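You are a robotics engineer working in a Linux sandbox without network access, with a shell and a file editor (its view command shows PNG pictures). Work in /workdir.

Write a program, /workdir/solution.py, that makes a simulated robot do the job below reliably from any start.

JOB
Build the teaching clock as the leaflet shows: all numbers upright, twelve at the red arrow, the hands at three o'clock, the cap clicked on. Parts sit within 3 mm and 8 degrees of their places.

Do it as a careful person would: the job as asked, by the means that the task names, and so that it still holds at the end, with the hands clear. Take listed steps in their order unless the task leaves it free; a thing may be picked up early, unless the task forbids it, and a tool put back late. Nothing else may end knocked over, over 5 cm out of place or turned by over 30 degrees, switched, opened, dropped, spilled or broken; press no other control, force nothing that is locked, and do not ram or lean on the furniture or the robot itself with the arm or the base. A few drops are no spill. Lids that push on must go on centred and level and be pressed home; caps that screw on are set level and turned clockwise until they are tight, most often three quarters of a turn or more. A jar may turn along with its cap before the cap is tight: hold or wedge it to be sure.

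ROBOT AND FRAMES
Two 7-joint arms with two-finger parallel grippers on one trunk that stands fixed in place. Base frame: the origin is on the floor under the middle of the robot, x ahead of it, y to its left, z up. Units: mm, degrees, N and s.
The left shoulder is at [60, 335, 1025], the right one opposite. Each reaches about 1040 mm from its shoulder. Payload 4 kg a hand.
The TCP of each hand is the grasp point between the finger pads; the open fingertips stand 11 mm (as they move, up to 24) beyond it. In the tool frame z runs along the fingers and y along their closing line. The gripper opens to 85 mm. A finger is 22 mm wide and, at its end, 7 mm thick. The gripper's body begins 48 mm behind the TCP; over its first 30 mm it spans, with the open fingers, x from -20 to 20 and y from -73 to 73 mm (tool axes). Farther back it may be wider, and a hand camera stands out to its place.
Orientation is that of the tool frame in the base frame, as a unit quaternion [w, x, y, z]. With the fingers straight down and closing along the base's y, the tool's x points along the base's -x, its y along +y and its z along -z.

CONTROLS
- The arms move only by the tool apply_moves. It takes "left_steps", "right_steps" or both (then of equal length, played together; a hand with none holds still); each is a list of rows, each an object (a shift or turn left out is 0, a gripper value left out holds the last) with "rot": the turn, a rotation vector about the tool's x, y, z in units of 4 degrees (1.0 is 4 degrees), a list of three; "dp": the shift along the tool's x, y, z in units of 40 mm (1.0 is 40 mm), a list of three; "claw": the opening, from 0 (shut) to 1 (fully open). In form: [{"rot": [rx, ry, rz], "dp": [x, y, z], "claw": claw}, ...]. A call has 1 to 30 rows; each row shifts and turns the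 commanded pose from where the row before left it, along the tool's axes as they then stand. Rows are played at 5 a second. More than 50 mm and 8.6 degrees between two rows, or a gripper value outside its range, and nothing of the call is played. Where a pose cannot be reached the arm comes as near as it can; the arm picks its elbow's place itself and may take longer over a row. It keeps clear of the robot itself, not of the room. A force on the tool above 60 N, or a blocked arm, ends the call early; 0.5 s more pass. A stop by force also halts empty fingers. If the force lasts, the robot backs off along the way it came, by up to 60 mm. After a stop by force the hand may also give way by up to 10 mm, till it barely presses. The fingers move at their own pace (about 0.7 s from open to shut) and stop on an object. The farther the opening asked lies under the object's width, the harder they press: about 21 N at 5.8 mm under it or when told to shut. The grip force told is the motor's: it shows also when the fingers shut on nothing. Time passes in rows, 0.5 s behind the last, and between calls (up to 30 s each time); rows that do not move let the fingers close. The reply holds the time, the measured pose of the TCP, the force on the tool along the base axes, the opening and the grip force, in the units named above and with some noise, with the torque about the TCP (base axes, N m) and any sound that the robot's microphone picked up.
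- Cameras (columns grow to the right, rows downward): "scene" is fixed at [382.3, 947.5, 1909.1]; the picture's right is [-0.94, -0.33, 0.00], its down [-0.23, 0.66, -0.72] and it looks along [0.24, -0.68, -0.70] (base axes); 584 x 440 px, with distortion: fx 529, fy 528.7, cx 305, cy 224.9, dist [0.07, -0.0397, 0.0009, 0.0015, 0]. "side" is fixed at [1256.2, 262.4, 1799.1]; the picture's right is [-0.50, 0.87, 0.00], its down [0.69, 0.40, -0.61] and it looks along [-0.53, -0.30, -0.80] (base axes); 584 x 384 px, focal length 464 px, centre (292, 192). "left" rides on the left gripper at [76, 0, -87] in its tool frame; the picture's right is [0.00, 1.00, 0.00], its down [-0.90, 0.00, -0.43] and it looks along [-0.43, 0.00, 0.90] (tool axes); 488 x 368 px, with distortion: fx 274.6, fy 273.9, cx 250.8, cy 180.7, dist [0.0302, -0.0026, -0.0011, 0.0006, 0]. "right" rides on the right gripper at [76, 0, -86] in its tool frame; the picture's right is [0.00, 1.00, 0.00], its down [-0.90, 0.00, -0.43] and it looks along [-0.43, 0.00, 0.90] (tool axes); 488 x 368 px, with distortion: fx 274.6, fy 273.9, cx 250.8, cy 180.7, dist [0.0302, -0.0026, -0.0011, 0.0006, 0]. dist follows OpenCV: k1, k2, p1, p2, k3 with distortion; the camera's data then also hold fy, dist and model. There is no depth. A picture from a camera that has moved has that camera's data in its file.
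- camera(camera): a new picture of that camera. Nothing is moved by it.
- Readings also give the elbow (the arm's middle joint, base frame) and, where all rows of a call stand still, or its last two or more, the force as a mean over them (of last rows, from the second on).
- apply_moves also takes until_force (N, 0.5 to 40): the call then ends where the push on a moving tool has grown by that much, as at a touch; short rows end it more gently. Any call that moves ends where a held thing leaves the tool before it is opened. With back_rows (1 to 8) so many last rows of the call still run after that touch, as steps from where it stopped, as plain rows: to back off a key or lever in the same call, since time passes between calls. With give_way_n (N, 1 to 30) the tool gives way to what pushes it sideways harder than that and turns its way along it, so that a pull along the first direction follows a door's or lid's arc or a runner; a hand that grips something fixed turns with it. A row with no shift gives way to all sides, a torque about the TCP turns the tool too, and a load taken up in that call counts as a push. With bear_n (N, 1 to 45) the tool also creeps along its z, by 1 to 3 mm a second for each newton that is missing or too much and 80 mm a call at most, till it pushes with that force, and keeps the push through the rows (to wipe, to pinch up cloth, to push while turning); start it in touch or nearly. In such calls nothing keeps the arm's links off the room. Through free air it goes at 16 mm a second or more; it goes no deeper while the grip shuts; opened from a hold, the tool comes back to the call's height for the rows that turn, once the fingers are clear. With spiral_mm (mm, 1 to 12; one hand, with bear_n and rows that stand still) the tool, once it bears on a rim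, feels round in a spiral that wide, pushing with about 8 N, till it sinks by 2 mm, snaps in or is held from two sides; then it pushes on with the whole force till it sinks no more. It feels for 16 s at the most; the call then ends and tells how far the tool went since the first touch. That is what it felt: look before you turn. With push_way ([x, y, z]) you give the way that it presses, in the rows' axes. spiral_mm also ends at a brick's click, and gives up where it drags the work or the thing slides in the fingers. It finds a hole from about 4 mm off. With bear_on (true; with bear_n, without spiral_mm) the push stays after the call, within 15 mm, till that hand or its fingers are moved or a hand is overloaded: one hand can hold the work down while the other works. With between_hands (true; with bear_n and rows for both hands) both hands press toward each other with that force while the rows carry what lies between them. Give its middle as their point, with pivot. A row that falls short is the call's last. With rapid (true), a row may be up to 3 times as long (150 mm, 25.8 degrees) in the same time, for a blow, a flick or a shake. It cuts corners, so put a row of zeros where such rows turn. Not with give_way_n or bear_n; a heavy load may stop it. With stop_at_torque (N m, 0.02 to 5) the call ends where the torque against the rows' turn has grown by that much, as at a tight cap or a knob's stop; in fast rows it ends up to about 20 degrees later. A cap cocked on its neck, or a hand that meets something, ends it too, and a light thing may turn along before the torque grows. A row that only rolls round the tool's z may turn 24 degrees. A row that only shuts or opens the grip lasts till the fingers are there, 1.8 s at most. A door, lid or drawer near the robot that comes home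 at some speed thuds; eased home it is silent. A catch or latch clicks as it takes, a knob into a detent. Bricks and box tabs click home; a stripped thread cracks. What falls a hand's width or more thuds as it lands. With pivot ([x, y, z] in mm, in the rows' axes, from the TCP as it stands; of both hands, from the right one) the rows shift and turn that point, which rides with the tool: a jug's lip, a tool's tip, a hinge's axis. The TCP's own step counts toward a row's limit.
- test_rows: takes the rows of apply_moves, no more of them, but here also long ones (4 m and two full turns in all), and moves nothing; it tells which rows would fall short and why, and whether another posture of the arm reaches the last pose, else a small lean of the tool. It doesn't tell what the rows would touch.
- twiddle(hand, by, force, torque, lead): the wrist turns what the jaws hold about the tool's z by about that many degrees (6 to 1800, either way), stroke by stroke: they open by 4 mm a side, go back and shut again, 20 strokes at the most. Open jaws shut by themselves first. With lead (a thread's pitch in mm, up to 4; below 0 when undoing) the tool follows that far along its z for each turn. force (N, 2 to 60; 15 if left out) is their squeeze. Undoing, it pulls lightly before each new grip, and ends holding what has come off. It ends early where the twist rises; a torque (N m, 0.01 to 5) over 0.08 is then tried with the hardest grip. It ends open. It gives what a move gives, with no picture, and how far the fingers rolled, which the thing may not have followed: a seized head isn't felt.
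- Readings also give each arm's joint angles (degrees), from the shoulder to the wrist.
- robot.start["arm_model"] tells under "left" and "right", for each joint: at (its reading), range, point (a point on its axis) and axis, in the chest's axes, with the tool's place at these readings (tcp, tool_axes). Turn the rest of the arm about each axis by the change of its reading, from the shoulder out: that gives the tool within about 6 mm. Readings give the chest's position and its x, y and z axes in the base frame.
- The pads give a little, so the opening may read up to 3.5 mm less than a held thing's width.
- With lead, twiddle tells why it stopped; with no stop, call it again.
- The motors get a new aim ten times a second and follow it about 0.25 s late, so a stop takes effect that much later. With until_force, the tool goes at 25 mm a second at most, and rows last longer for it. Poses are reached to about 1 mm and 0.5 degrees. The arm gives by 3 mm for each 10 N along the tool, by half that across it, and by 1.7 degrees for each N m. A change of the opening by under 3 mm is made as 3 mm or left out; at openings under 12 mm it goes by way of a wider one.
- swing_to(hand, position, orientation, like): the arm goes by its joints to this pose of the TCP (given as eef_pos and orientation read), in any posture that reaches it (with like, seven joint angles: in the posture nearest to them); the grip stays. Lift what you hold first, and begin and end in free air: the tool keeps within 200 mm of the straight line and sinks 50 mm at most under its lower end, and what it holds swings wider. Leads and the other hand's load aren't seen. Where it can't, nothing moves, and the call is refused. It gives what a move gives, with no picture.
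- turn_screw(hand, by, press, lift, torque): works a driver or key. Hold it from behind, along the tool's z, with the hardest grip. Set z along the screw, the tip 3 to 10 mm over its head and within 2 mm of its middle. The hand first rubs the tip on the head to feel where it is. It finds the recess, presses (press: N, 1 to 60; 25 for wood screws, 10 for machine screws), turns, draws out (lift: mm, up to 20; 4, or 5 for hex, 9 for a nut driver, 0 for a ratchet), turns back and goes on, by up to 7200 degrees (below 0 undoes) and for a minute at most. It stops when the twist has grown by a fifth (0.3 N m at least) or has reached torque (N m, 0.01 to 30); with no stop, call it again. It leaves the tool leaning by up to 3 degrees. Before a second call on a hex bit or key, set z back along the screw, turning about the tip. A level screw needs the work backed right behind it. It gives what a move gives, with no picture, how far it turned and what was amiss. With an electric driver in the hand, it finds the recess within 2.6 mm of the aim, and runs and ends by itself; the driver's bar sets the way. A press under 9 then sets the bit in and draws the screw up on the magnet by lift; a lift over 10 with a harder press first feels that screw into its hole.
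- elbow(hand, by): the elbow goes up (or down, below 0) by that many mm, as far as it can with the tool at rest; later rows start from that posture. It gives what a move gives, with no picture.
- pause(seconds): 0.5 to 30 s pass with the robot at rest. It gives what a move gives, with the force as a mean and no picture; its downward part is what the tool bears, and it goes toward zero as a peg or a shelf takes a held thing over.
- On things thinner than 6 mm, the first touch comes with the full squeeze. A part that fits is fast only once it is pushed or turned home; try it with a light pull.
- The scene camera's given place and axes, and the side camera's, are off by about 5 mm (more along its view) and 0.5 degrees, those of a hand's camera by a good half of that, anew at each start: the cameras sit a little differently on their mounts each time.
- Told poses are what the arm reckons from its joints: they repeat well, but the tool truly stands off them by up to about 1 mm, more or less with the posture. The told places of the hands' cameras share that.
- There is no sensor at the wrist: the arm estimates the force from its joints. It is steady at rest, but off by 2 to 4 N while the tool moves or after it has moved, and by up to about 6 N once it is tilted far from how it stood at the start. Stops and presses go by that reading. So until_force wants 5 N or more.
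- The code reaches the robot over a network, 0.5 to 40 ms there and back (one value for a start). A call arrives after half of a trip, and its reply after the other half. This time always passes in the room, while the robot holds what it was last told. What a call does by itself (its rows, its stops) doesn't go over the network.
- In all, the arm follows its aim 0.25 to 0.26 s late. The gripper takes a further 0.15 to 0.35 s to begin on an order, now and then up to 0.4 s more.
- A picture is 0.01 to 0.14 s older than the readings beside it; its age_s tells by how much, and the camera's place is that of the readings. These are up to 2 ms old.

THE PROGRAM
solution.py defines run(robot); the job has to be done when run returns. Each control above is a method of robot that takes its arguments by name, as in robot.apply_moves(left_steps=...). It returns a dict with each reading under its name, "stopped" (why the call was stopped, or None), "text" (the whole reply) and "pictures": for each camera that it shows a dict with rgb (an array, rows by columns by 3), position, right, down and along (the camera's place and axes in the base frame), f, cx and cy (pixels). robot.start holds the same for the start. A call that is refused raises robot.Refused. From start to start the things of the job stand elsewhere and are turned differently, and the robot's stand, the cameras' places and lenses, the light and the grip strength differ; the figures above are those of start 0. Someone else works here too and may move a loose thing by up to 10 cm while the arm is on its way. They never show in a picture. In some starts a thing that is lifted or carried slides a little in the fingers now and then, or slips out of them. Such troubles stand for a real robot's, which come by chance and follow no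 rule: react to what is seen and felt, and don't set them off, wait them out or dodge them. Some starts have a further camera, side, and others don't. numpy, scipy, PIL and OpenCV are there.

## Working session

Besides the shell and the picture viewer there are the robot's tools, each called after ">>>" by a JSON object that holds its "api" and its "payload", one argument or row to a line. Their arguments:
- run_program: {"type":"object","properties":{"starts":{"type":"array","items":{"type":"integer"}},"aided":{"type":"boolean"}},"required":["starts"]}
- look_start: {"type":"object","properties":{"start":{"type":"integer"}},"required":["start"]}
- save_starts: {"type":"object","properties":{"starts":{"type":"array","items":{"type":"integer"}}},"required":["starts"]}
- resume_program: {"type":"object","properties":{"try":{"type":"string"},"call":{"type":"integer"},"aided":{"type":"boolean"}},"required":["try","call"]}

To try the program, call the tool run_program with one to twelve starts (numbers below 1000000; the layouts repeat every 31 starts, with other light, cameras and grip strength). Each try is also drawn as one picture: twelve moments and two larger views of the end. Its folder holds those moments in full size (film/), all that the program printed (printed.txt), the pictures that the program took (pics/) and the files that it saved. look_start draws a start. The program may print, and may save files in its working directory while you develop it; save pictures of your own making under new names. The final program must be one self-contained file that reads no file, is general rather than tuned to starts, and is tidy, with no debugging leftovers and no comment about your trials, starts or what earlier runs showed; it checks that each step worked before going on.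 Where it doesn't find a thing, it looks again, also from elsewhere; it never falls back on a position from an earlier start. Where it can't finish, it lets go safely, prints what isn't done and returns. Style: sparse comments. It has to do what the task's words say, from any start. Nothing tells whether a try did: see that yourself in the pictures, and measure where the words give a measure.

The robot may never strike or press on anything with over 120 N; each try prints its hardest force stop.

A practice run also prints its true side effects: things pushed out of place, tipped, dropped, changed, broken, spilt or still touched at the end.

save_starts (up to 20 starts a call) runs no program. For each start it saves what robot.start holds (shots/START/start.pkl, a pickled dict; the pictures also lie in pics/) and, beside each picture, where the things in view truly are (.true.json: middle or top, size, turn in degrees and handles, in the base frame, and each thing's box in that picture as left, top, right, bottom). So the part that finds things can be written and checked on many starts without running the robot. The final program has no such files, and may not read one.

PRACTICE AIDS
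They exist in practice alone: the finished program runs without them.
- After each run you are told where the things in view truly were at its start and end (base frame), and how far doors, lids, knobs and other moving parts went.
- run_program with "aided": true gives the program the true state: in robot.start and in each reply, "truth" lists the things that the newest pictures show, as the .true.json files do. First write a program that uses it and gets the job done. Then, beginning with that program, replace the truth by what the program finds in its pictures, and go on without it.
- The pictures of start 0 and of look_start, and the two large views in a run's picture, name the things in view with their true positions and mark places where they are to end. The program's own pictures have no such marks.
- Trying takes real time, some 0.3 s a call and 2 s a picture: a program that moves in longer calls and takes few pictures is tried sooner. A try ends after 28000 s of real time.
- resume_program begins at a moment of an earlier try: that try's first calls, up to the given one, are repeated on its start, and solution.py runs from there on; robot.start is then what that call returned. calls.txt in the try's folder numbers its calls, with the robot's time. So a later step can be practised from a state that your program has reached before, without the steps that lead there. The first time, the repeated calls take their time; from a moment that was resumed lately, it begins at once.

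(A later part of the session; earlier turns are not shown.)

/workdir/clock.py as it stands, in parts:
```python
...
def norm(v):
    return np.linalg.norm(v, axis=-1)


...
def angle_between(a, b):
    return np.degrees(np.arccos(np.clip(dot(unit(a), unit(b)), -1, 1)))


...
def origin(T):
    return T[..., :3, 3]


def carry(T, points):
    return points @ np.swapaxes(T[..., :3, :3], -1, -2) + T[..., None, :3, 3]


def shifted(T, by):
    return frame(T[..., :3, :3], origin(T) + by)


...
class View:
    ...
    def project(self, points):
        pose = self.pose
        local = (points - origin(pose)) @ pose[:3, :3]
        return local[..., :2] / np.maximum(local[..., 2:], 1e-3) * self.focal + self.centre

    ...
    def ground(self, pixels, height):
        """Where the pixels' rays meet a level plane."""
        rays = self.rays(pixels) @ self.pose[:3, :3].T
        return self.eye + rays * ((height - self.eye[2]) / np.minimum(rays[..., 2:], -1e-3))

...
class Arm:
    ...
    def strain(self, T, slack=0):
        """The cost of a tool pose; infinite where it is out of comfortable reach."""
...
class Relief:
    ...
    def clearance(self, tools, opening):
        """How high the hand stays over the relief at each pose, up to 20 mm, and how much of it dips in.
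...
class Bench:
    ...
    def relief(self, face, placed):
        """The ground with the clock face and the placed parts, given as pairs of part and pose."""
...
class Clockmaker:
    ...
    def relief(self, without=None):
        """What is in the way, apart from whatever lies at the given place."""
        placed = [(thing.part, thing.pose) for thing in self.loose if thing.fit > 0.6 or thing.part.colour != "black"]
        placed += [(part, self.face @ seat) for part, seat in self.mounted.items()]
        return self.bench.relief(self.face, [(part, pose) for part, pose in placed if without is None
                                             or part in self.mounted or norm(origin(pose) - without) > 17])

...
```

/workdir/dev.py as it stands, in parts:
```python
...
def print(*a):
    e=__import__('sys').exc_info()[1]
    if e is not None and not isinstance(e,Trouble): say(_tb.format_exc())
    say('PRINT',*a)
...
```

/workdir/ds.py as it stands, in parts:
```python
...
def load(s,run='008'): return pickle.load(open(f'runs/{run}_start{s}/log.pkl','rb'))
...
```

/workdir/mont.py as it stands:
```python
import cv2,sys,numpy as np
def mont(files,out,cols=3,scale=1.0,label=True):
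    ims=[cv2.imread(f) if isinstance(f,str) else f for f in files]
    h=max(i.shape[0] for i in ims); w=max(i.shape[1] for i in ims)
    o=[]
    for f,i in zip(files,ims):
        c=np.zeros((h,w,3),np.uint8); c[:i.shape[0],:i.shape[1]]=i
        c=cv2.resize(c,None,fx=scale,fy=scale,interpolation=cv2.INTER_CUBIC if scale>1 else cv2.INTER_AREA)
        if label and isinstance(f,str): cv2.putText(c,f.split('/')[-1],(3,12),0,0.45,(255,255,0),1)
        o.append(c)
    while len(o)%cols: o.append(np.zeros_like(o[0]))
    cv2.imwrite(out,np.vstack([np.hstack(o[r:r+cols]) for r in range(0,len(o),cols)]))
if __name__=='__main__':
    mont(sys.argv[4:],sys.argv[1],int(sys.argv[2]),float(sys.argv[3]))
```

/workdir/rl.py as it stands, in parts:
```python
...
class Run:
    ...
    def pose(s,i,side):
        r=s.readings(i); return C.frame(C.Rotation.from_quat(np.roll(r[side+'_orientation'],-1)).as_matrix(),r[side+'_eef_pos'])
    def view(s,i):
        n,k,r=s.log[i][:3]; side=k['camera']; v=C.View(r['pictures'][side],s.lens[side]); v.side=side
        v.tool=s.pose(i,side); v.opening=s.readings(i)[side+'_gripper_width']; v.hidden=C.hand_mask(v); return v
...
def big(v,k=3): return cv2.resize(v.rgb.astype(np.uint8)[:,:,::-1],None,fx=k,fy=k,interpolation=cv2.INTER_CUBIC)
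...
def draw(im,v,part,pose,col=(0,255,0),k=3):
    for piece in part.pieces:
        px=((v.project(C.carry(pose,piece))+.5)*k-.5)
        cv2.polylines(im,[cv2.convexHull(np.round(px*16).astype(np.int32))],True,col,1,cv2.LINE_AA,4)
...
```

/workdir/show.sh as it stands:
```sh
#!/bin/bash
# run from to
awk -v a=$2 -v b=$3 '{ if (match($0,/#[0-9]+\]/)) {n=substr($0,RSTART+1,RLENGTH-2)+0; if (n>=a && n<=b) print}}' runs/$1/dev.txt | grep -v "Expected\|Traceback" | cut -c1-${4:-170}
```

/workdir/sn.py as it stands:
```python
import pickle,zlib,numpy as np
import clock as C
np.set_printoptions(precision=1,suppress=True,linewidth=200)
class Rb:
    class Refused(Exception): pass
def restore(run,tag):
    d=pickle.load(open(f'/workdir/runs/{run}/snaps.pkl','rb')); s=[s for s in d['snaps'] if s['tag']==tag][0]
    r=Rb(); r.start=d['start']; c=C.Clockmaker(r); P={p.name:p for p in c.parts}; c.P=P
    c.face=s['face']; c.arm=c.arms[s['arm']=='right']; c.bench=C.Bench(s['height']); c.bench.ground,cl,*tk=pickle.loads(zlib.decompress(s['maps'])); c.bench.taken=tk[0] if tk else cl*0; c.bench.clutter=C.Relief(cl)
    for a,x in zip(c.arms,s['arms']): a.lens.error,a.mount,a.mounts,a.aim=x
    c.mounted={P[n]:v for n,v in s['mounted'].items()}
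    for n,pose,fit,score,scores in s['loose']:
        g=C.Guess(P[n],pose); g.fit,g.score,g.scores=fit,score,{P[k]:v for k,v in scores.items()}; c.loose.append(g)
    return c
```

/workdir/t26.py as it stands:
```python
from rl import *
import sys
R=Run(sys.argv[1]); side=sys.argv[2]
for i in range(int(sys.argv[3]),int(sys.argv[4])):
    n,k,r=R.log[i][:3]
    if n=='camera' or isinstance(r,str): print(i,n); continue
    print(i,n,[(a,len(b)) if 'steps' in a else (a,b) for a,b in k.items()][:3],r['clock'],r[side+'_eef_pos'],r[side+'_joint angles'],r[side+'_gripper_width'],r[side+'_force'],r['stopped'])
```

```bash
cd /workdir && for x in "2 548 575 right 551 554" "29 86 100 left 91 94" "29 1090 1112 right 1097 1100" "30 276 300 left 281 285"; do set -- $x; echo "== $1"; ./show.sh 015_start$1 $2 $3 130 | grep -v "stock\|near \|PRINT"; python3 t26.py 015_start$1 $4 $5 $6 | cut -c1-100; done
```

```text
== 2
[751 #553]   stop: stopped in row 6 (right hand): the held thing left the tool; the commanded pose is now the measured one
[760 #559] inspect None ('blue', array([590.1,  -3.2, 872.3]))
551 apply_moves [('right_steps', 2)] 750.7 [536.4, 249.3, 960.1] [45.9, 57.9, -32.7, 37.3, 40.9, 74.
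552 apply_moves [('right_steps', 6)] 752.6 [582.2, -3.7, 963.5] [20.4, 38.2, -31.6, 77.0, 38.7, 59.3
553 pause [('seconds', 1)] 754.1 [581.9, -3.2, 963.3] [20.5, 38.2, -31.7, 76.9, 38.7, 59.4, -60.5] 0
== 29
[157 #92] held 0.64 [ -4.6   0.   -3.    0.  -12.   -0.1] open 0.00
[157 #92] face True [-0.1  1.1 -0.2]
[157 #93]   stop: stopped in row 1 (left hand): the held thing left the tool; the commanded pose is now the measured one
[166 #99] inspect block 2 0.76 1.01 True 0 [680.5  73.  883.1] tilt 0 ('red', array([681.2,  77.8, 872. ]))
91 camera
92 apply_moves [('left_steps', 3)] 157.8 [681.2, 81.3, 970.5] [8.1, 56.3, -34.4, 36.8, 19.2, 87.1, 6
93 pause [('seconds', 1)] 159.3 [681.2, 81.3, 970.5] [8.1, 56.3, -34.4, 36.7, 19.2, 87.2, 62.3] 0.0 
== 29
[1369 #1091] inspect cap 0.81 0.81 False 1 [640.4  68.1 882.4] tilt 34 ('black', array([642.3,  67.9, 881.4]))
[1369 #1091] PLAN cap right w20 tilt 34 lean 24->10 cost 4.9 tip [ 0.  -0.4 -2.5] rest
[1374 #1093] hover 0.64 [-0.2 -0.2  0.   0.   0.   0. ]
[1380 #1099]   stop: stopped in row 11 (right hand): the held thing left the tool; the commanded pose is now the measured one
[1390 #1105] inspect cap 0.85 1.12 True 0 [650.4  53.9 879.9] tilt 180 ('black', array([647. ,  60.3, 872. ]))
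[1401 #1112] inspect cap 0.88 1.16 True 0 [650.4  53.9 879.9] tilt 180 ('black', array([650.4,  53.9, 879.9]))
1097 apply_moves [('right_steps', 2)] 1380.0 [632.3, 68.2, 953.1] [53.9, 46.3, 27.6, 61.6, -6.8, 56.
1098 apply_moves [('right_steps', 22)] 1382.5 [640.4, 60.3, 960.7] [54.4, 51.7, 42.3, 51.8, -24.8, 6
1099 pause [('seconds', 1)] 1384.0 [640.5, 60.3, 960.7] [54.4, 51.7, 42.3, 51.8, -24.8, 69.8, 68.0] 
== 30
[391 #276] hover 0.93 [-0.  -1.5  0.  -0.  -0.  -0. ]
[398 #284]   stop: stopped in row 10 (left hand): the held thing left the tool; the commanded pose is now the measured one
[408 #290] inspect block 7 0.94 1.20 True 0 [593.6 146.5 883.7] tilt 0 ('green', array([593.5, 121.8, 870.9]))
[412 #295] inspect block 7 0.92 1.18 True 0 [593.9 146.3 884. ] tilt 0 ('green', array([593.6, 146.5, 883.7]))
[418 #300] inspect block 7 0.91 1.17 True 0 [593.6 145.8 883.8] tilt 0 ('green', array([593.9, 146.3, 884. ]))
281 apply_moves [('left_steps', 1)] 397.2 [672.1, 306.5, 896.7] [16.9, 50.8, 34.2, 60.8, -26.7, 75.5
282 apply_moves [('left_steps', 2)] 398.1 [671.3, 306.6, 955.6] [15.8, 48.0, 34.1, 54.7, -24.7, 83.5
283 apply_moves [('left_steps', 10)] 400.6 [593.5, 121.8, 973.4] [45.3, 45.2, 52.6, 65.4, -34.5, 83.
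284 pause [('seconds', 1)] 402.1 [593.3, 121.8, 973.4] [45.3, 45.2, 52.5, 65.4, -34.4, 83.8, 1.1] 0.
```

```bash
cd /workdir && cat > t32.py <<'E'
from sn import *
from rl import *
import mont
ims=[]
for run in ('015_start10','015_start16','015_start21'):
    c=restore(run,'end'); R=Run(run)
    t=[t for t in c.loose if t.part.name=='hour hand'][-1]; part=t.part
    print(run,C.origin(t.pose),'axes',t.pose[:3,1].round(2),t.pose[:3,2].round(2),t.fit, 'low',C.carry(t.pose,part.corners)[:,2].min())
    rel=c.relief(without=C.origin(t.pose))
    tools=t.pose@part.grasps
    lean=C.angle_between(tools[:,:3,2],-C.UP); slant=np.degrees(np.arcsin(abs(tools[:,2,1])))
    st=np.min([np.maximum(a.strain(tools),a.strain(C.shifted(tools,35*C.UP))) for a in c.arms],0)
    gap=rel.clearance(tools,part.widths+11)[0]; dips=c.bench.clutter.clearance(tools,part.widths+11)[1]
    ok=(lean<63)&(slant<40); print(' n',len(tools),ok.sum(),'reach',(ok&np.isfinite(st)).sum())
    ok&=np.isfinite(st)
    for i in np.flatnonzero(ok)[np.argsort(-gap[ok])][:4]: print('  lean %.0f slant %.0f gap %.1f dips %.1f st %.1f'%(lean[i],slant[i],gap[i],dips[i],st[i]),C.carry(part.grasps[i],np.array([[0,0,24.]]))[0])
    i=[i for i in R.cams if i<len(R.log)-14][-1]
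    for i in [i for i in R.cams if C.norm(R.view(i).ground(np.array([250,140.]),865)-t.middle)<20][-2:]:
        v=R.view(i); im=big(v,3); draw(im,v,part,t.pose); p=(v.project(t.middle)*3).astype(int); ims.append(im[max(p[1]-200,0):p[1]+200,p[0]-220:p[0]+220])
mont.mont(ims,'tmp/a.png',3,1)
E
python3 t32.py
```

```text
015_start10 [742.41 340.57 862.3 ] axes [ 0.26 -0.96 -0.13] [0.48 0.01 0.88] 0.7333704727597555 low 851.184382821363
 n 432 368 reach 60
  lean 31 slant 22 gap 1.1 dips 6.6 st 0.9 [0. 0. 2.]
  lean 31 slant 22 gap 1.1 dips 4.1 st 1.2 [0. 0. 2.]
  lean 31 slant 22 gap 0.3 dips 4.3 st 1.2 [-0.74  1.78  1.7 ]
  lean 31 slant 22 gap 0.3 dips 6.6 st 0.9 [-0.74  1.78  1.7 ]
015_start16 [751.79 379.92 862.23] axes [ 0.13  0.99 -0.08] [ 0.59 -0.01  0.81] 0.6887318099788363 low 850.34055292105
 n 432 346 reach 8
  lean 49 slant 31 gap -4.9 dips 0.0 st 0.1 [0. 0. 2.]
  lean 49 slant 31 gap -5.3 dips 0.0 st 0.1 [0.99 2.4  2.5 ]
  lean 49 slant 31 gap -6.1 dips 0.0 st 0.1 [0.99 2.4  1.5 ]
  lean 49 slant 31 gap -6.9 dips 0.0 st 0.1 [0.99 2.4  0.5 ]
015_start21 [757.14 385.05 862.68] axes [ 0.09  0.99 -0.07] [ 0.71 -0.02  0.7 ] 0.7756104254986059 low 849.9723802177162
 n 432 210 reach 0
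```

View /workdir/tmp/a.png

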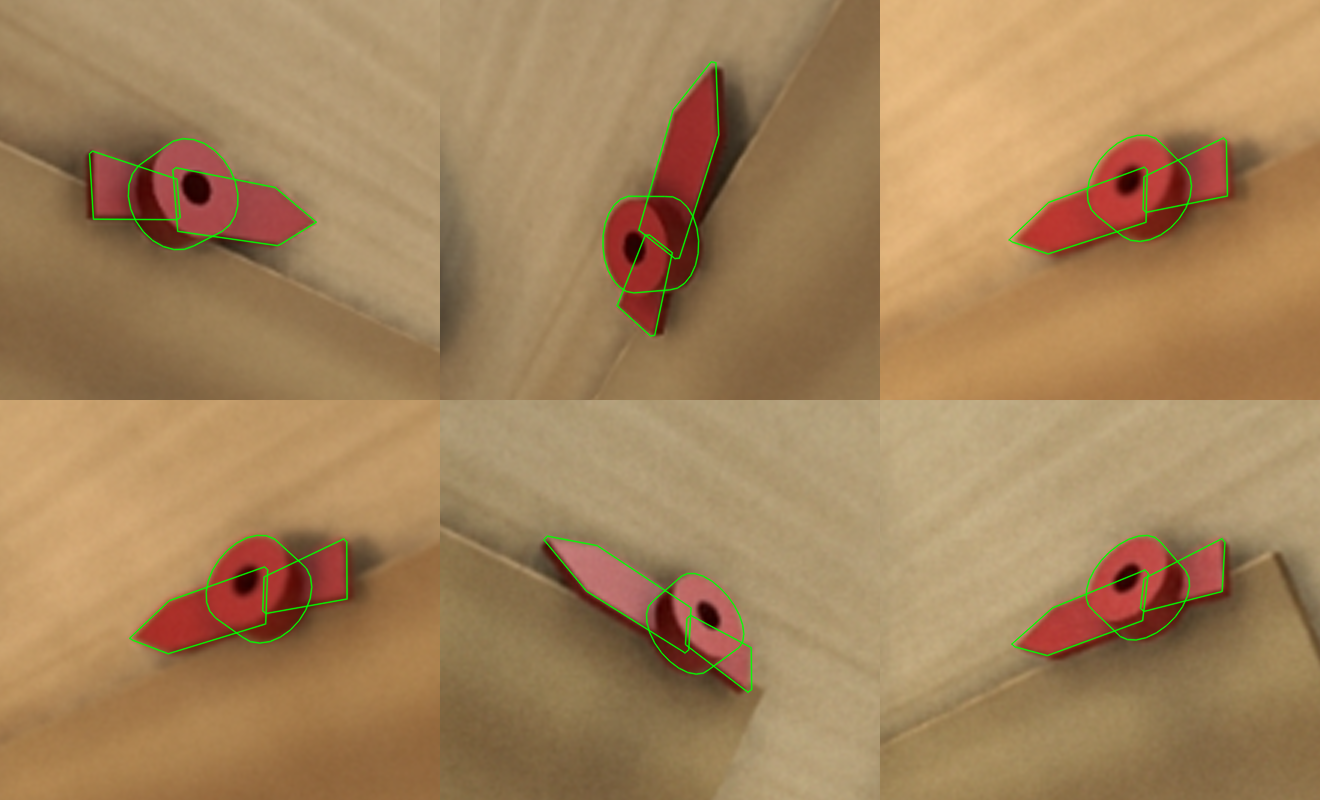

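```bash
cd /workdir && python3 -c "
import pickle; print(pickle.load(open('shots/0/start.pkl','rb'))['arm_model']['left']['range'])"; ./show.sh 015_start29 408 420 150|grep -v "near \|stock"; python3 t26.py 015_start29 left 412 418 | cut -c1-130; for x in "2 725 745" "2 1115 1136" "5 72 90" "5 742 763"; do set -- $x; echo "== $1"; ./show.sh 015_start$1 $2 $3 150 | grep -v "stock\|near [bchm]\|face True"; done
```

```text
[[-175.0, 175.0], [-126.0, 126.0], [-175.0, 175.0], [2.0, 145.0], [-175.0, 175.0], [-117.0, 117.0], [-175.0, 175.0]]
[574 #412] inspect block 9 0.80 1.06 True 0 [645.6 292.4 871.6] tilt 0 ('green', array([645.3, 292.2, 871.4]))
[574 #412] PLAN block 9 left w26 tilt 0 lean 0->0 cost 0.6 tip [0. 0. 0.] FINAL
[578 #414] hover 0.96 [-1.   0.3  0.   0.  -0.  -0. ]
[581 #418] PRINT The block 9 needs another try: the arm does not get to its place.
412 apply_moves [('left_steps', 11)] 577.9 [646.5, 290.9, 929.4] [12.0, 43.6, 17.5, 64.4, -12.5, 73.9, -73.7] 37.6 [1.8, 0.3, 0.5]
413 camera
414 apply_moves [('left_steps', 1)] 578.6 [645.0, 292.8, 931.4] [11.9, 43.2, 17.5, 64.8, -12.5, 73.8, -73.5] 37.6 [0.9, -1.5, 0.2]
415 apply_moves [('left_steps', 1)] 579.4 [644.1, 292.6, 930.8] [12.0, 43.1, 17.5, 65.1, -12.5, 73.6, -73.5] 37.6 [0.9, -0.3, -0.1
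416 apply_moves [('left_steps', 1)] 580.1 [645.1, 292.9, 929.4] [12.0, 43.3, 17.6, 64.9, -12.6, 73.6, -73.9] 37.6 [0.5, -0.2, 0.5]
417 apply_moves [('left_steps', 1)] 580.8 [644.5, 292.3, 932.5] [12.4, 42.9, 17.8, 65.3, -12.2, 73.4, -74.0] 37.6 [0.7, 0.1, -0.1]
== 2
[1042 #730] inspect block 7 0.70 0.94 True 0 [726.8 433.6 868.2] tilt 26 ('green', array([726.9, 434.6, 865.9]))
[1042 #730] PLAN block 7 left w32 tilt 26 lean 33->10 cost 5.0 tip [ 0.3 -0.6  2.1] FINAL
[1050 #733] hover 0.62 [-0.4 -0.8 -0.   0.   0.  -0. ]
[1064 #743] held 0.91 [ 0.1 -0.3  0.2 -0.1  0.4 -0.1] open 32.30
[1066 #745]   stop: stopped in row 16 (left hand): the held thing left the tool; the commanded pose is now the measured one
[1069 #745] PRINT The block 7 needs another try: it sits so in the fingers that they would touch the clock.
== 2
[1592 #1115] inspect block 12 0.68 0.89 True 0 [592.3  15.2 884.5] tilt 90 ('blue', array([592.4,  15.1, 884.4]))
[1592 #1115] PLAN block 12 right w26 tilt 90 lean 50->40 cost 7.3 tip [ 0.  0. -2.] rest
[1606 #1120] hover 0.74 [ 1.4  1.8  0.  -0.   0.  -0.1]
[1620 #1131] held 0.91 [-0.5  0.  -0.5  0.   0.1 -0.1] open 25.80
[1631 #1136] PRINT The block 12 needs another try: it sits so in the fingers that they would touch the clock.
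== 5
[133 #74] inspect block 2 0.88 1.14 True 0 [575.3 532.  867.7] tilt 23 ('red', array([574.8, 533.9, 866.9]))
[133 #74] PLAN block 2 left w21 tilt 23 lean 23->0 cost 1.2 tip [0. 0. 0.] FINAL
[137 #76] hover 0.60 [ 0.7 -1.8  0.   0.   0.  -0. ]
[137 #76] hover2 0.86 [ 0.6 -1.6  0.   0.   0.  -0.1]
[149 #85] held 0.94 [-0.1 -0.2  3.6 -0.1 19.   0.3] open 20.80
[160 #90] PRINT The block 2 needs another try: its place is out of reach.
== 5
[1023 #747] inspect block 7 0.90 1.13 True 0 [576.2 132.4 885.1] tilt 90 ('green', array([577. , 134.7, 890.9]))
[1023 #747] PLAN block 7 left w32 tilt 90 lean 40->50 cost 8.6 tip [-1.5 -2.7 -0.6] rest
[1033 #749] hover 0.81 [-0.4 -0.9  0.  -0.   0.   0. ]
[1045 #758] held 0.77 [-0.5  0.2 -0.3 -0.  -0.  -0. ] open 32.30
[1054 #763] PRINT The block 7 needs another try: it sits so in the fingers that they would touch the clock.
```

```bash
cd /workdir && ls && wc -l src/*.py
```

```text
build.sh
clock.py
dev.py
ds.py
ed.py
ex1.py
ex2.py
ex3.py
ex_base.py
ex_collect.py
fails.py
geo1.py
geo2.py
geo3.py
lg.py
mont.py
pics
replay.py
rl.py
runs
shots
show.sh
sn.py
solution.py
src
start0
t1.py
t10.py
t11.py
t12.py
t13.py
t14.py
t15.py
t16.py
t17.py
t18.py
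t19.py
t2.py
t20.py
t21.py
t22.py
t23.py
t24.py
t25.py
t26.py
t27.py
t28.py
t29.py
t3.py
t30.py
t31.py
t32.py
t4.py
t5.py
t6.py
t7.py
t8.py
t9.py
tmp
truthtab.py
  121 src/a_geom.py
   62 src/b_view.py
  150 src/c_dial.py
  169 src/d_parts.py
  283 src/e_see.py
  189 src/f_arm.py
  174 src/g_bench.py
   74 src/h_plan.py
  524 src/i_job.py
 1746 total
```

```bash
cd /workdir && cat src/a_geom.py src/b_view.py src/c_dial.py
```

```text
"""Builds the teaching clock in the leaflet's order: blocks 1 to 12, hour hand, minute hand, cap.

Poses are 4 x 4 matrices in the base frame; lengths are in mm and angles in degrees.
"""
import cv2
import numpy as np
from scipy.optimize import least_squares
from scipy.spatial import ConvexHull
from scipy.spatial.transform import Rotation

UP = np.array([0.0, 0.0, 1.0])
DOWNWARD = np.diag([1.0, -1.0, -1.0])

# The clock face. Its frame lies on the dial, with y toward twelve.
BENCH_HEIGHT = 850.0
FACE_RADIUS, FACE_HEIGHT, DIAL_RADIUS = 124.0, 21.0, 73.2
POCKET_RING, POCKET_DEPTH = 94.4, 10.0
AXLE_RADIUS, AXLE_HEIGHT = 4.0, 34.5
BOARD_SIZE, BOARD_HEIGHT = np.array([226.0, 262.0]), 9.0

# The hand: how far the fingertips stand beyond the TCP, the full opening, and the opening beyond a part's width.
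FINGERTIP, FULL_OPENING = 24.0, 85.0
LEEWAY = 11.0


class Trouble(Exception):
    """A step did not work out."""


class Lost(Trouble):
    """A part is nowhere to be seen."""


MISHAPS = (Trouble, ValueError, cv2.error)


# ---------------------------------------------------------------- geometry

def norm(v):
    return np.linalg.norm(v, axis=-1)


def unit(v):
    return v / np.maximum(norm(v), 1e-9)[..., None]


def dot(a, b):
    return (a * b).sum(-1)


def wrap(angle):
    return (angle + 180) % 360 - 180


def angle_between(a, b):
    return np.degrees(np.arccos(np.clip(dot(unit(a), unit(b)), -1, 1)))


def rotation(vector):
    vector = np.asarray(vector, float)
    matrix = Rotation.from_rotvec(vector.reshape(-1, 3), degrees=True).as_matrix()
    return matrix.reshape(vector.shape[:-1] + (3, 3))


def rotvec(matrix):
    return Rotation.from_matrix(matrix.reshape(-1, 3, 3)).as_rotvec(degrees=True).reshape(matrix.shape[:-1])


def yawed(angle):
    return rotation(np.multiply.outer(angle, UP))


def frame(R=np.eye(3), p=(0, 0, 0)):
    p = np.asarray(p, float)
    T = np.zeros(np.broadcast_shapes(R.shape[:-2], p.shape[:-1]) + (4, 4))
    T[..., :3, :3], T[..., :3, 3], T[..., 3, 3] = R, p, 1
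    return T


def inverse(T):
    return np.linalg.inv(T)


def origin(T):
    return T[..., :3, 3]


def carry(T, points):
    return points @ np.swapaxes(T[..., :3, :3], -1, -2) + T[..., None, :3, 3]


def shifted(T, by):
    return frame(T[..., :3, :3], origin(T) + by)


def nudged(T, step):
    """T shifted by step[:3] and turned about its own origin by step[3:]."""
    return frame(rotation(step[..., 3:]) @ T[..., :3, :3], origin(T) + step[..., :3])


def offset(T, reference):
    """The step that nudges the reference onto T."""
    turn = rotvec(T[..., :3, :3] @ np.swapaxes(reference[..., :3, :3], -1, -2))
    return np.concatenate([origin(T) - origin(reference), turn], -1)


def aligning(a, b):
    """The least rotation that takes direction a to direction b."""
    return rotation(unit(np.cross(a, b) + [1e-7, 0, 0]) * angle_between(a, b)[..., None])


def polar(radius, angle, z=0.0):
    """Points at a clockwise angle from the y axis."""
    a = np.radians(angle)
    return np.stack(np.broadcast_arrays(radius * np.sin(a), radius * np.cos(a), z), -1)


def lattice(*axes):
    return np.stack(np.meshgrid(*axes, indexing="ij"), -1).astype(float)


# ---------------------------------------------------------------- pictures

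class Lens:
    """A camera's calibration: the error of its told pose, in its own frame."""

    def __init__(self):
        self.error = np.eye(4)


class View:
    """A picture with its distortion taken out."""

    def __init__(self, picture, lens):
        self.lens = lens
        self.focal, self.centre = picture["f"], np.array([picture["cx"], picture["cy"]])
        self.size = picture["rgb"].shape[1::-1]
        ideal = np.array([[self.focal, 0, picture["cx"]], [0, self.focal, picture["cy"]], [0, 0, 1]])
        real = ideal.copy()
        real[1, 1] = picture.get("fy", self.focal)
        distortion = np.array(picture.get("dist", np.zeros(5)), float)
        maps = cv2.initUndistortRectifyMap(real, distortion, None, ideal, self.size, cv2.CV_32FC1)
        self.rgb = cv2.remap(picture["rgb"].astype(np.float32), *maps, cv2.INTER_CUBIC,
                             borderMode=cv2.BORDER_REPLICATE).clip(1, 255)
        axes = np.column_stack([picture[k] for k in ("right", "down", "along")])
        self.told = frame(Rotation.from_matrix(axes).as_matrix(), picture["position"])
        self.masks = colour_masks(self.rgb)

    @property
    def pose(self):
        return self.told @ self.lens.error

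    @property
    def eye(self):
        return origin(self.pose)

    def project(self, points):
        pose = self.pose
        local = (points - origin(pose)) @ pose[:3, :3]
        return local[..., :2] / np.maximum(local[..., 2:], 1e-3) * self.focal + self.centre

    def rays(self, pixels):
        flat = (np.asarray(pixels, float) - self.centre) / self.focal
        return np.concatenate([flat, np.ones_like(flat[..., :1])], -1)

    def ground(self, pixels, height):
        """Where the pixels' rays meet a level plane."""
        rays = self.rays(pixels) @ self.pose[:3, :3].T
        return self.eye + rays * ((height - self.eye[2]) / np.minimum(rays[..., 2:], -1e-3))

    def colours(self, points):
        return sample(self.rgb, self.project(points))


def sample(image, pixels):
    """Bilinear values of an image; not a number outside it."""
    flat = np.clip(pixels, -9, 9999).reshape(-1, 2).astype(np.float32)
    padded = np.zeros((-(-max(len(flat), 1) // 1024) * 1024, 2), np.float32)
    padded[:len(flat)] = flat
    values = cv2.remap(image, padded.reshape(-1, 1024, 2), None, cv2.INTER_LINEAR, borderValue=(np.nan,) * 4)
    return values.reshape(len(padded), -1)[:len(flat)].reshape(pixels.shape[:-1] + image.shape[2:])


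# ---------------------------------------------------------------- the clock face in pictures

def rough_face(view, height, slack=6.0, usual_turn=None):
    """Looks for a white disc in a wooden ring and for its red arrow; gives the face's pose or None."""
    below = view.ground([view.centre], height)[0]
    reach = np.arange(-330, 331, 3)
    points = lattice(reach, reach, [0])[:, :, 0] + below
    rgb = view.colours(points)
    seen = np.isfinite(rgb[..., 0]).astype(np.float32)
    white = np.nan_to_num(rgb.min(-1)) / np.percentile(view.rgb.min(-1), 99)
    radius = norm(lattice(*[np.arange(-120, 121, 3)] * 2))
    means = []
    for inner, outer in ((10, 45), (52, 69), (78, 118)):
        ring = ((radius > inner) & (radius < outer)).astype(np.float32)
        share, total = (cv2.filter2D(a, -1, ring / ring.sum(), borderType=cv2.BORDER_CONSTANT)
                        for a in (seen, white.astype(np.float32)))
        means.append(np.where(share > 0.7, total / np.maximum(share, 0.1), np.nan))
    score = np.nan_to_num(means[1] - means[2]) * (means[0] > 0.6)
    for _ in range(3):
        peak = np.unravel_index(score.argmax(), score.shape)
        if score[peak] < 0.15:
            break
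        centre = points[peak]
        score[norm(points - centre) < 60] = 0
        centre = centre_dial(view, centre)
        turn = arrow_turn(view, centre)
        turn = usual_turn if turn is None else turn
        face = None if turn is None else locate_face(view, frame(turn, centre), slack, enough=50)
        if face is not None:
            return face
    return None


def arrow_turn(view, centre):
    """The turn of the face that the red arrow gives: a red patch on the dial with no red around it."""
    angles = np.arange(0, 360, 1.0)
    rgb = view.colours(centre + polar(np.array([52, 55, 61, 63, 65, 67, 76, 79]), angles[:, None]))
    red = np.nan_to_num((rgb[..., 0] - 1.6 * rgb[..., 1]) / (rgb[..., 0] + 20) * 5).clip(0, 1)
    arrow, beyond = (sum(np.roll(red[:, rings].mean(1), k) for k in range(-4, 5))
                     for rings in ([2, 3, 4, 5], [0, 1, 6, 7]))
    score = arrow - 2 * beyond - np.roll(arrow, 11) - np.roll(arrow, -11)
    if score.max() < 2:
        return None
    near = score.argmax() + np.arange(-7, 8)
    return yawed(-np.average(near, weights=red[near % 360, 2:6].sum(1)))


def centre_dial(view, centre):
    """Moves a rough middle of the dial to that of the circle where white turns to wood."""
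    angles, radii = np.arange(0, 360, 4.0), np.arange(60, 88, 0.5)
    for _ in range(3):
        blue = view.colours(centre + polar(radii, angles[:, None]))[..., 2]
        fall = np.nan_to_num(blue[:, :-6] - blue[:, 6:])
        clear = fall.max(1) > 0.5 * np.percentile(fall.max(1), 80)
        radius, ways = radii[fall.argmax(1) + 3][clear], polar(1, angles[clear])[:, :2]
        if clear.sum() > 20:
            fit = least_squares(lambda x: ways @ x[:2] + x[2] - radius, [0, 0, DIAL_RADIUS], loss="cauchy")
            centre = centre + np.r_[fit.x[:2], 0]
    return centre


def dial_marks(view, face):
    """Pixels on the dial's rim and on its minute ticks, with the ticks' angles."""
    angles, across = np.arange(3, 360, 6.0), np.linspace(-4, 4, 33)
    rgb = np.nan_to_num(view.colours(carry(face, polar(DIAL_RADIUS + across, angles[:, None]))))
    white, wood = rgb[:, :4].mean(1), rgb[:, -4:].mean(1)
    share = (rgb[..., 2] - wood[:, 2:]) / np.maximum(white - wood, 1)[:, 2:]
    radius = DIAL_RADIUS - 4.125 + 0.25 * share.sum(1)
    good = ((white[:, 2] > 1.25 * wood[:, 2] + 5) & (white[:, 2] > 0.7 * white[:, 2].max())
            & (wood[:, 0] > 0.45 * white[:, 0]) & (wood[:, 1] > 0.55 * wood[:, 0])
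            & (abs(radius - DIAL_RADIUS) < 3.2) & (rgb.min((1, 2)) > 0))
    rim = view.project(carry(face, polar(radius, angles)))[good]

    angles, across = np.arange(6, 360, 6.0), np.linspace(-2.6, 2.6, 27)
    strips = polar(np.linspace(66.5, 70, 6), (angles[:, None] + across)[..., None])
    rgb = np.nan_to_num(view.colours(carry(face, strips))).mean(2)
    grey = rgb[..., :2].mean(-1)
    paper = np.maximum(grey[:, :3].mean(1), grey[:, -3:].mean(1))
    ink = paper[:, None] - grey
    ink = (ink - 0.3 * ink.max(1, keepdims=True)).clip(1e-6)
    middle = (ink * across).sum(1) / ink.sum(1)
    good = ((np.minimum(grey[:, 0], grey[:, -1]) > 0.85 * paper) & (ink.max(1) > 0.025 * paper)
            & (rgb[:, [0, -1], 2].min(1) > 0.7 * rgb[..., 2].max()))
    ticks = view.project(carry(face, polar(68.25, angles + middle)))[good]
    return rim, ticks, angles[good]


def dial_errors(view, face, marks):
    """How far, in pixels, the marks lie from where that pose of the face puts them."""
    rim, ticks, angles = marks
    camera = inverse(face) @ view.pose
    rays = view.rays(np.vstack([rim, ticks])) @ camera[:3, :3].T
    depth = -camera[2, 3] / rays[:, 2]
    points = origin(camera) + rays * depth[:, None]
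    radial = norm(points[:len(rim)]) - DIAL_RADIUS
    sideways = dot(points[len(rim):], polar(1, angles + 90))
    return np.concatenate([radial, sideways]) * view.focal / depth


def locate_face(view, guess, slack=0.8, enough=24):
    """Refines the face's pose from one picture; slack is the doubt about its height."""
    def level(x):
        return nudged(guess, np.r_[x[:3], 0, 0, x[3]])

    def errors(x):
        return np.r_[dial_errors(view, level(x), marks), x[2] / slack, 0.02 * x]

    x = np.zeros(4)
    for _ in range(5):
        marks = dial_marks(view, level(x))
        if len(marks[0]) < 6:
            return None
        x, before = least_squares(errors, x, loss="cauchy", f_scale=0.5).x, x
        if norm(x - before) < 0.1:
            break
    fitting = abs(errors(x)[:-5]) < 0.8
    if fitting.sum() < max(enough, 0.7 * len(fitting)) or fitting[len(marks[0]):].sum() < 8:
        return None
    return level(x)


def calibrate(lens, views, face, height=None):
    """Solves for the error of the camera's mount and for the face's pose from several pictures."""
    marks = []
    for view in views:
        seen = locate_face(view, face, slack=4.0)
        if seen is None:
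            seen = rough_face(view, face[2, 3])
        if seen is not None:
            marks.append((view, dial_marks(view, seen)))
    if len(marks) < 3:
        raise Trouble("the dial is not seen well enough to calibrate the camera")

    def posed(x):
        lens.error = nudged(np.eye(4), x[:6])
        return nudged(face, np.r_[x[6:9], 0, 0, x[9]])

    def errors(x):
        pose = posed(x)
        touched = 0 if height is None else 30 * (pose[2, 3] - height)
        fits = [dial_errors(view, pose, m) for view, m in marks]
        return np.concatenate([np.tanh(np.concatenate(fits) / 3) * 3, x[:3] / 2, x[3:6] * 5, [touched]])

    start = np.r_[offset(lens.error, np.eye(4)), np.zeros(4)]
    fit = least_squares(errors, start)
    if np.median(abs(fit.fun)) > 0.6:
        raise Trouble("the pictures of the dial do not agree")
    return posed(fit.x)
```

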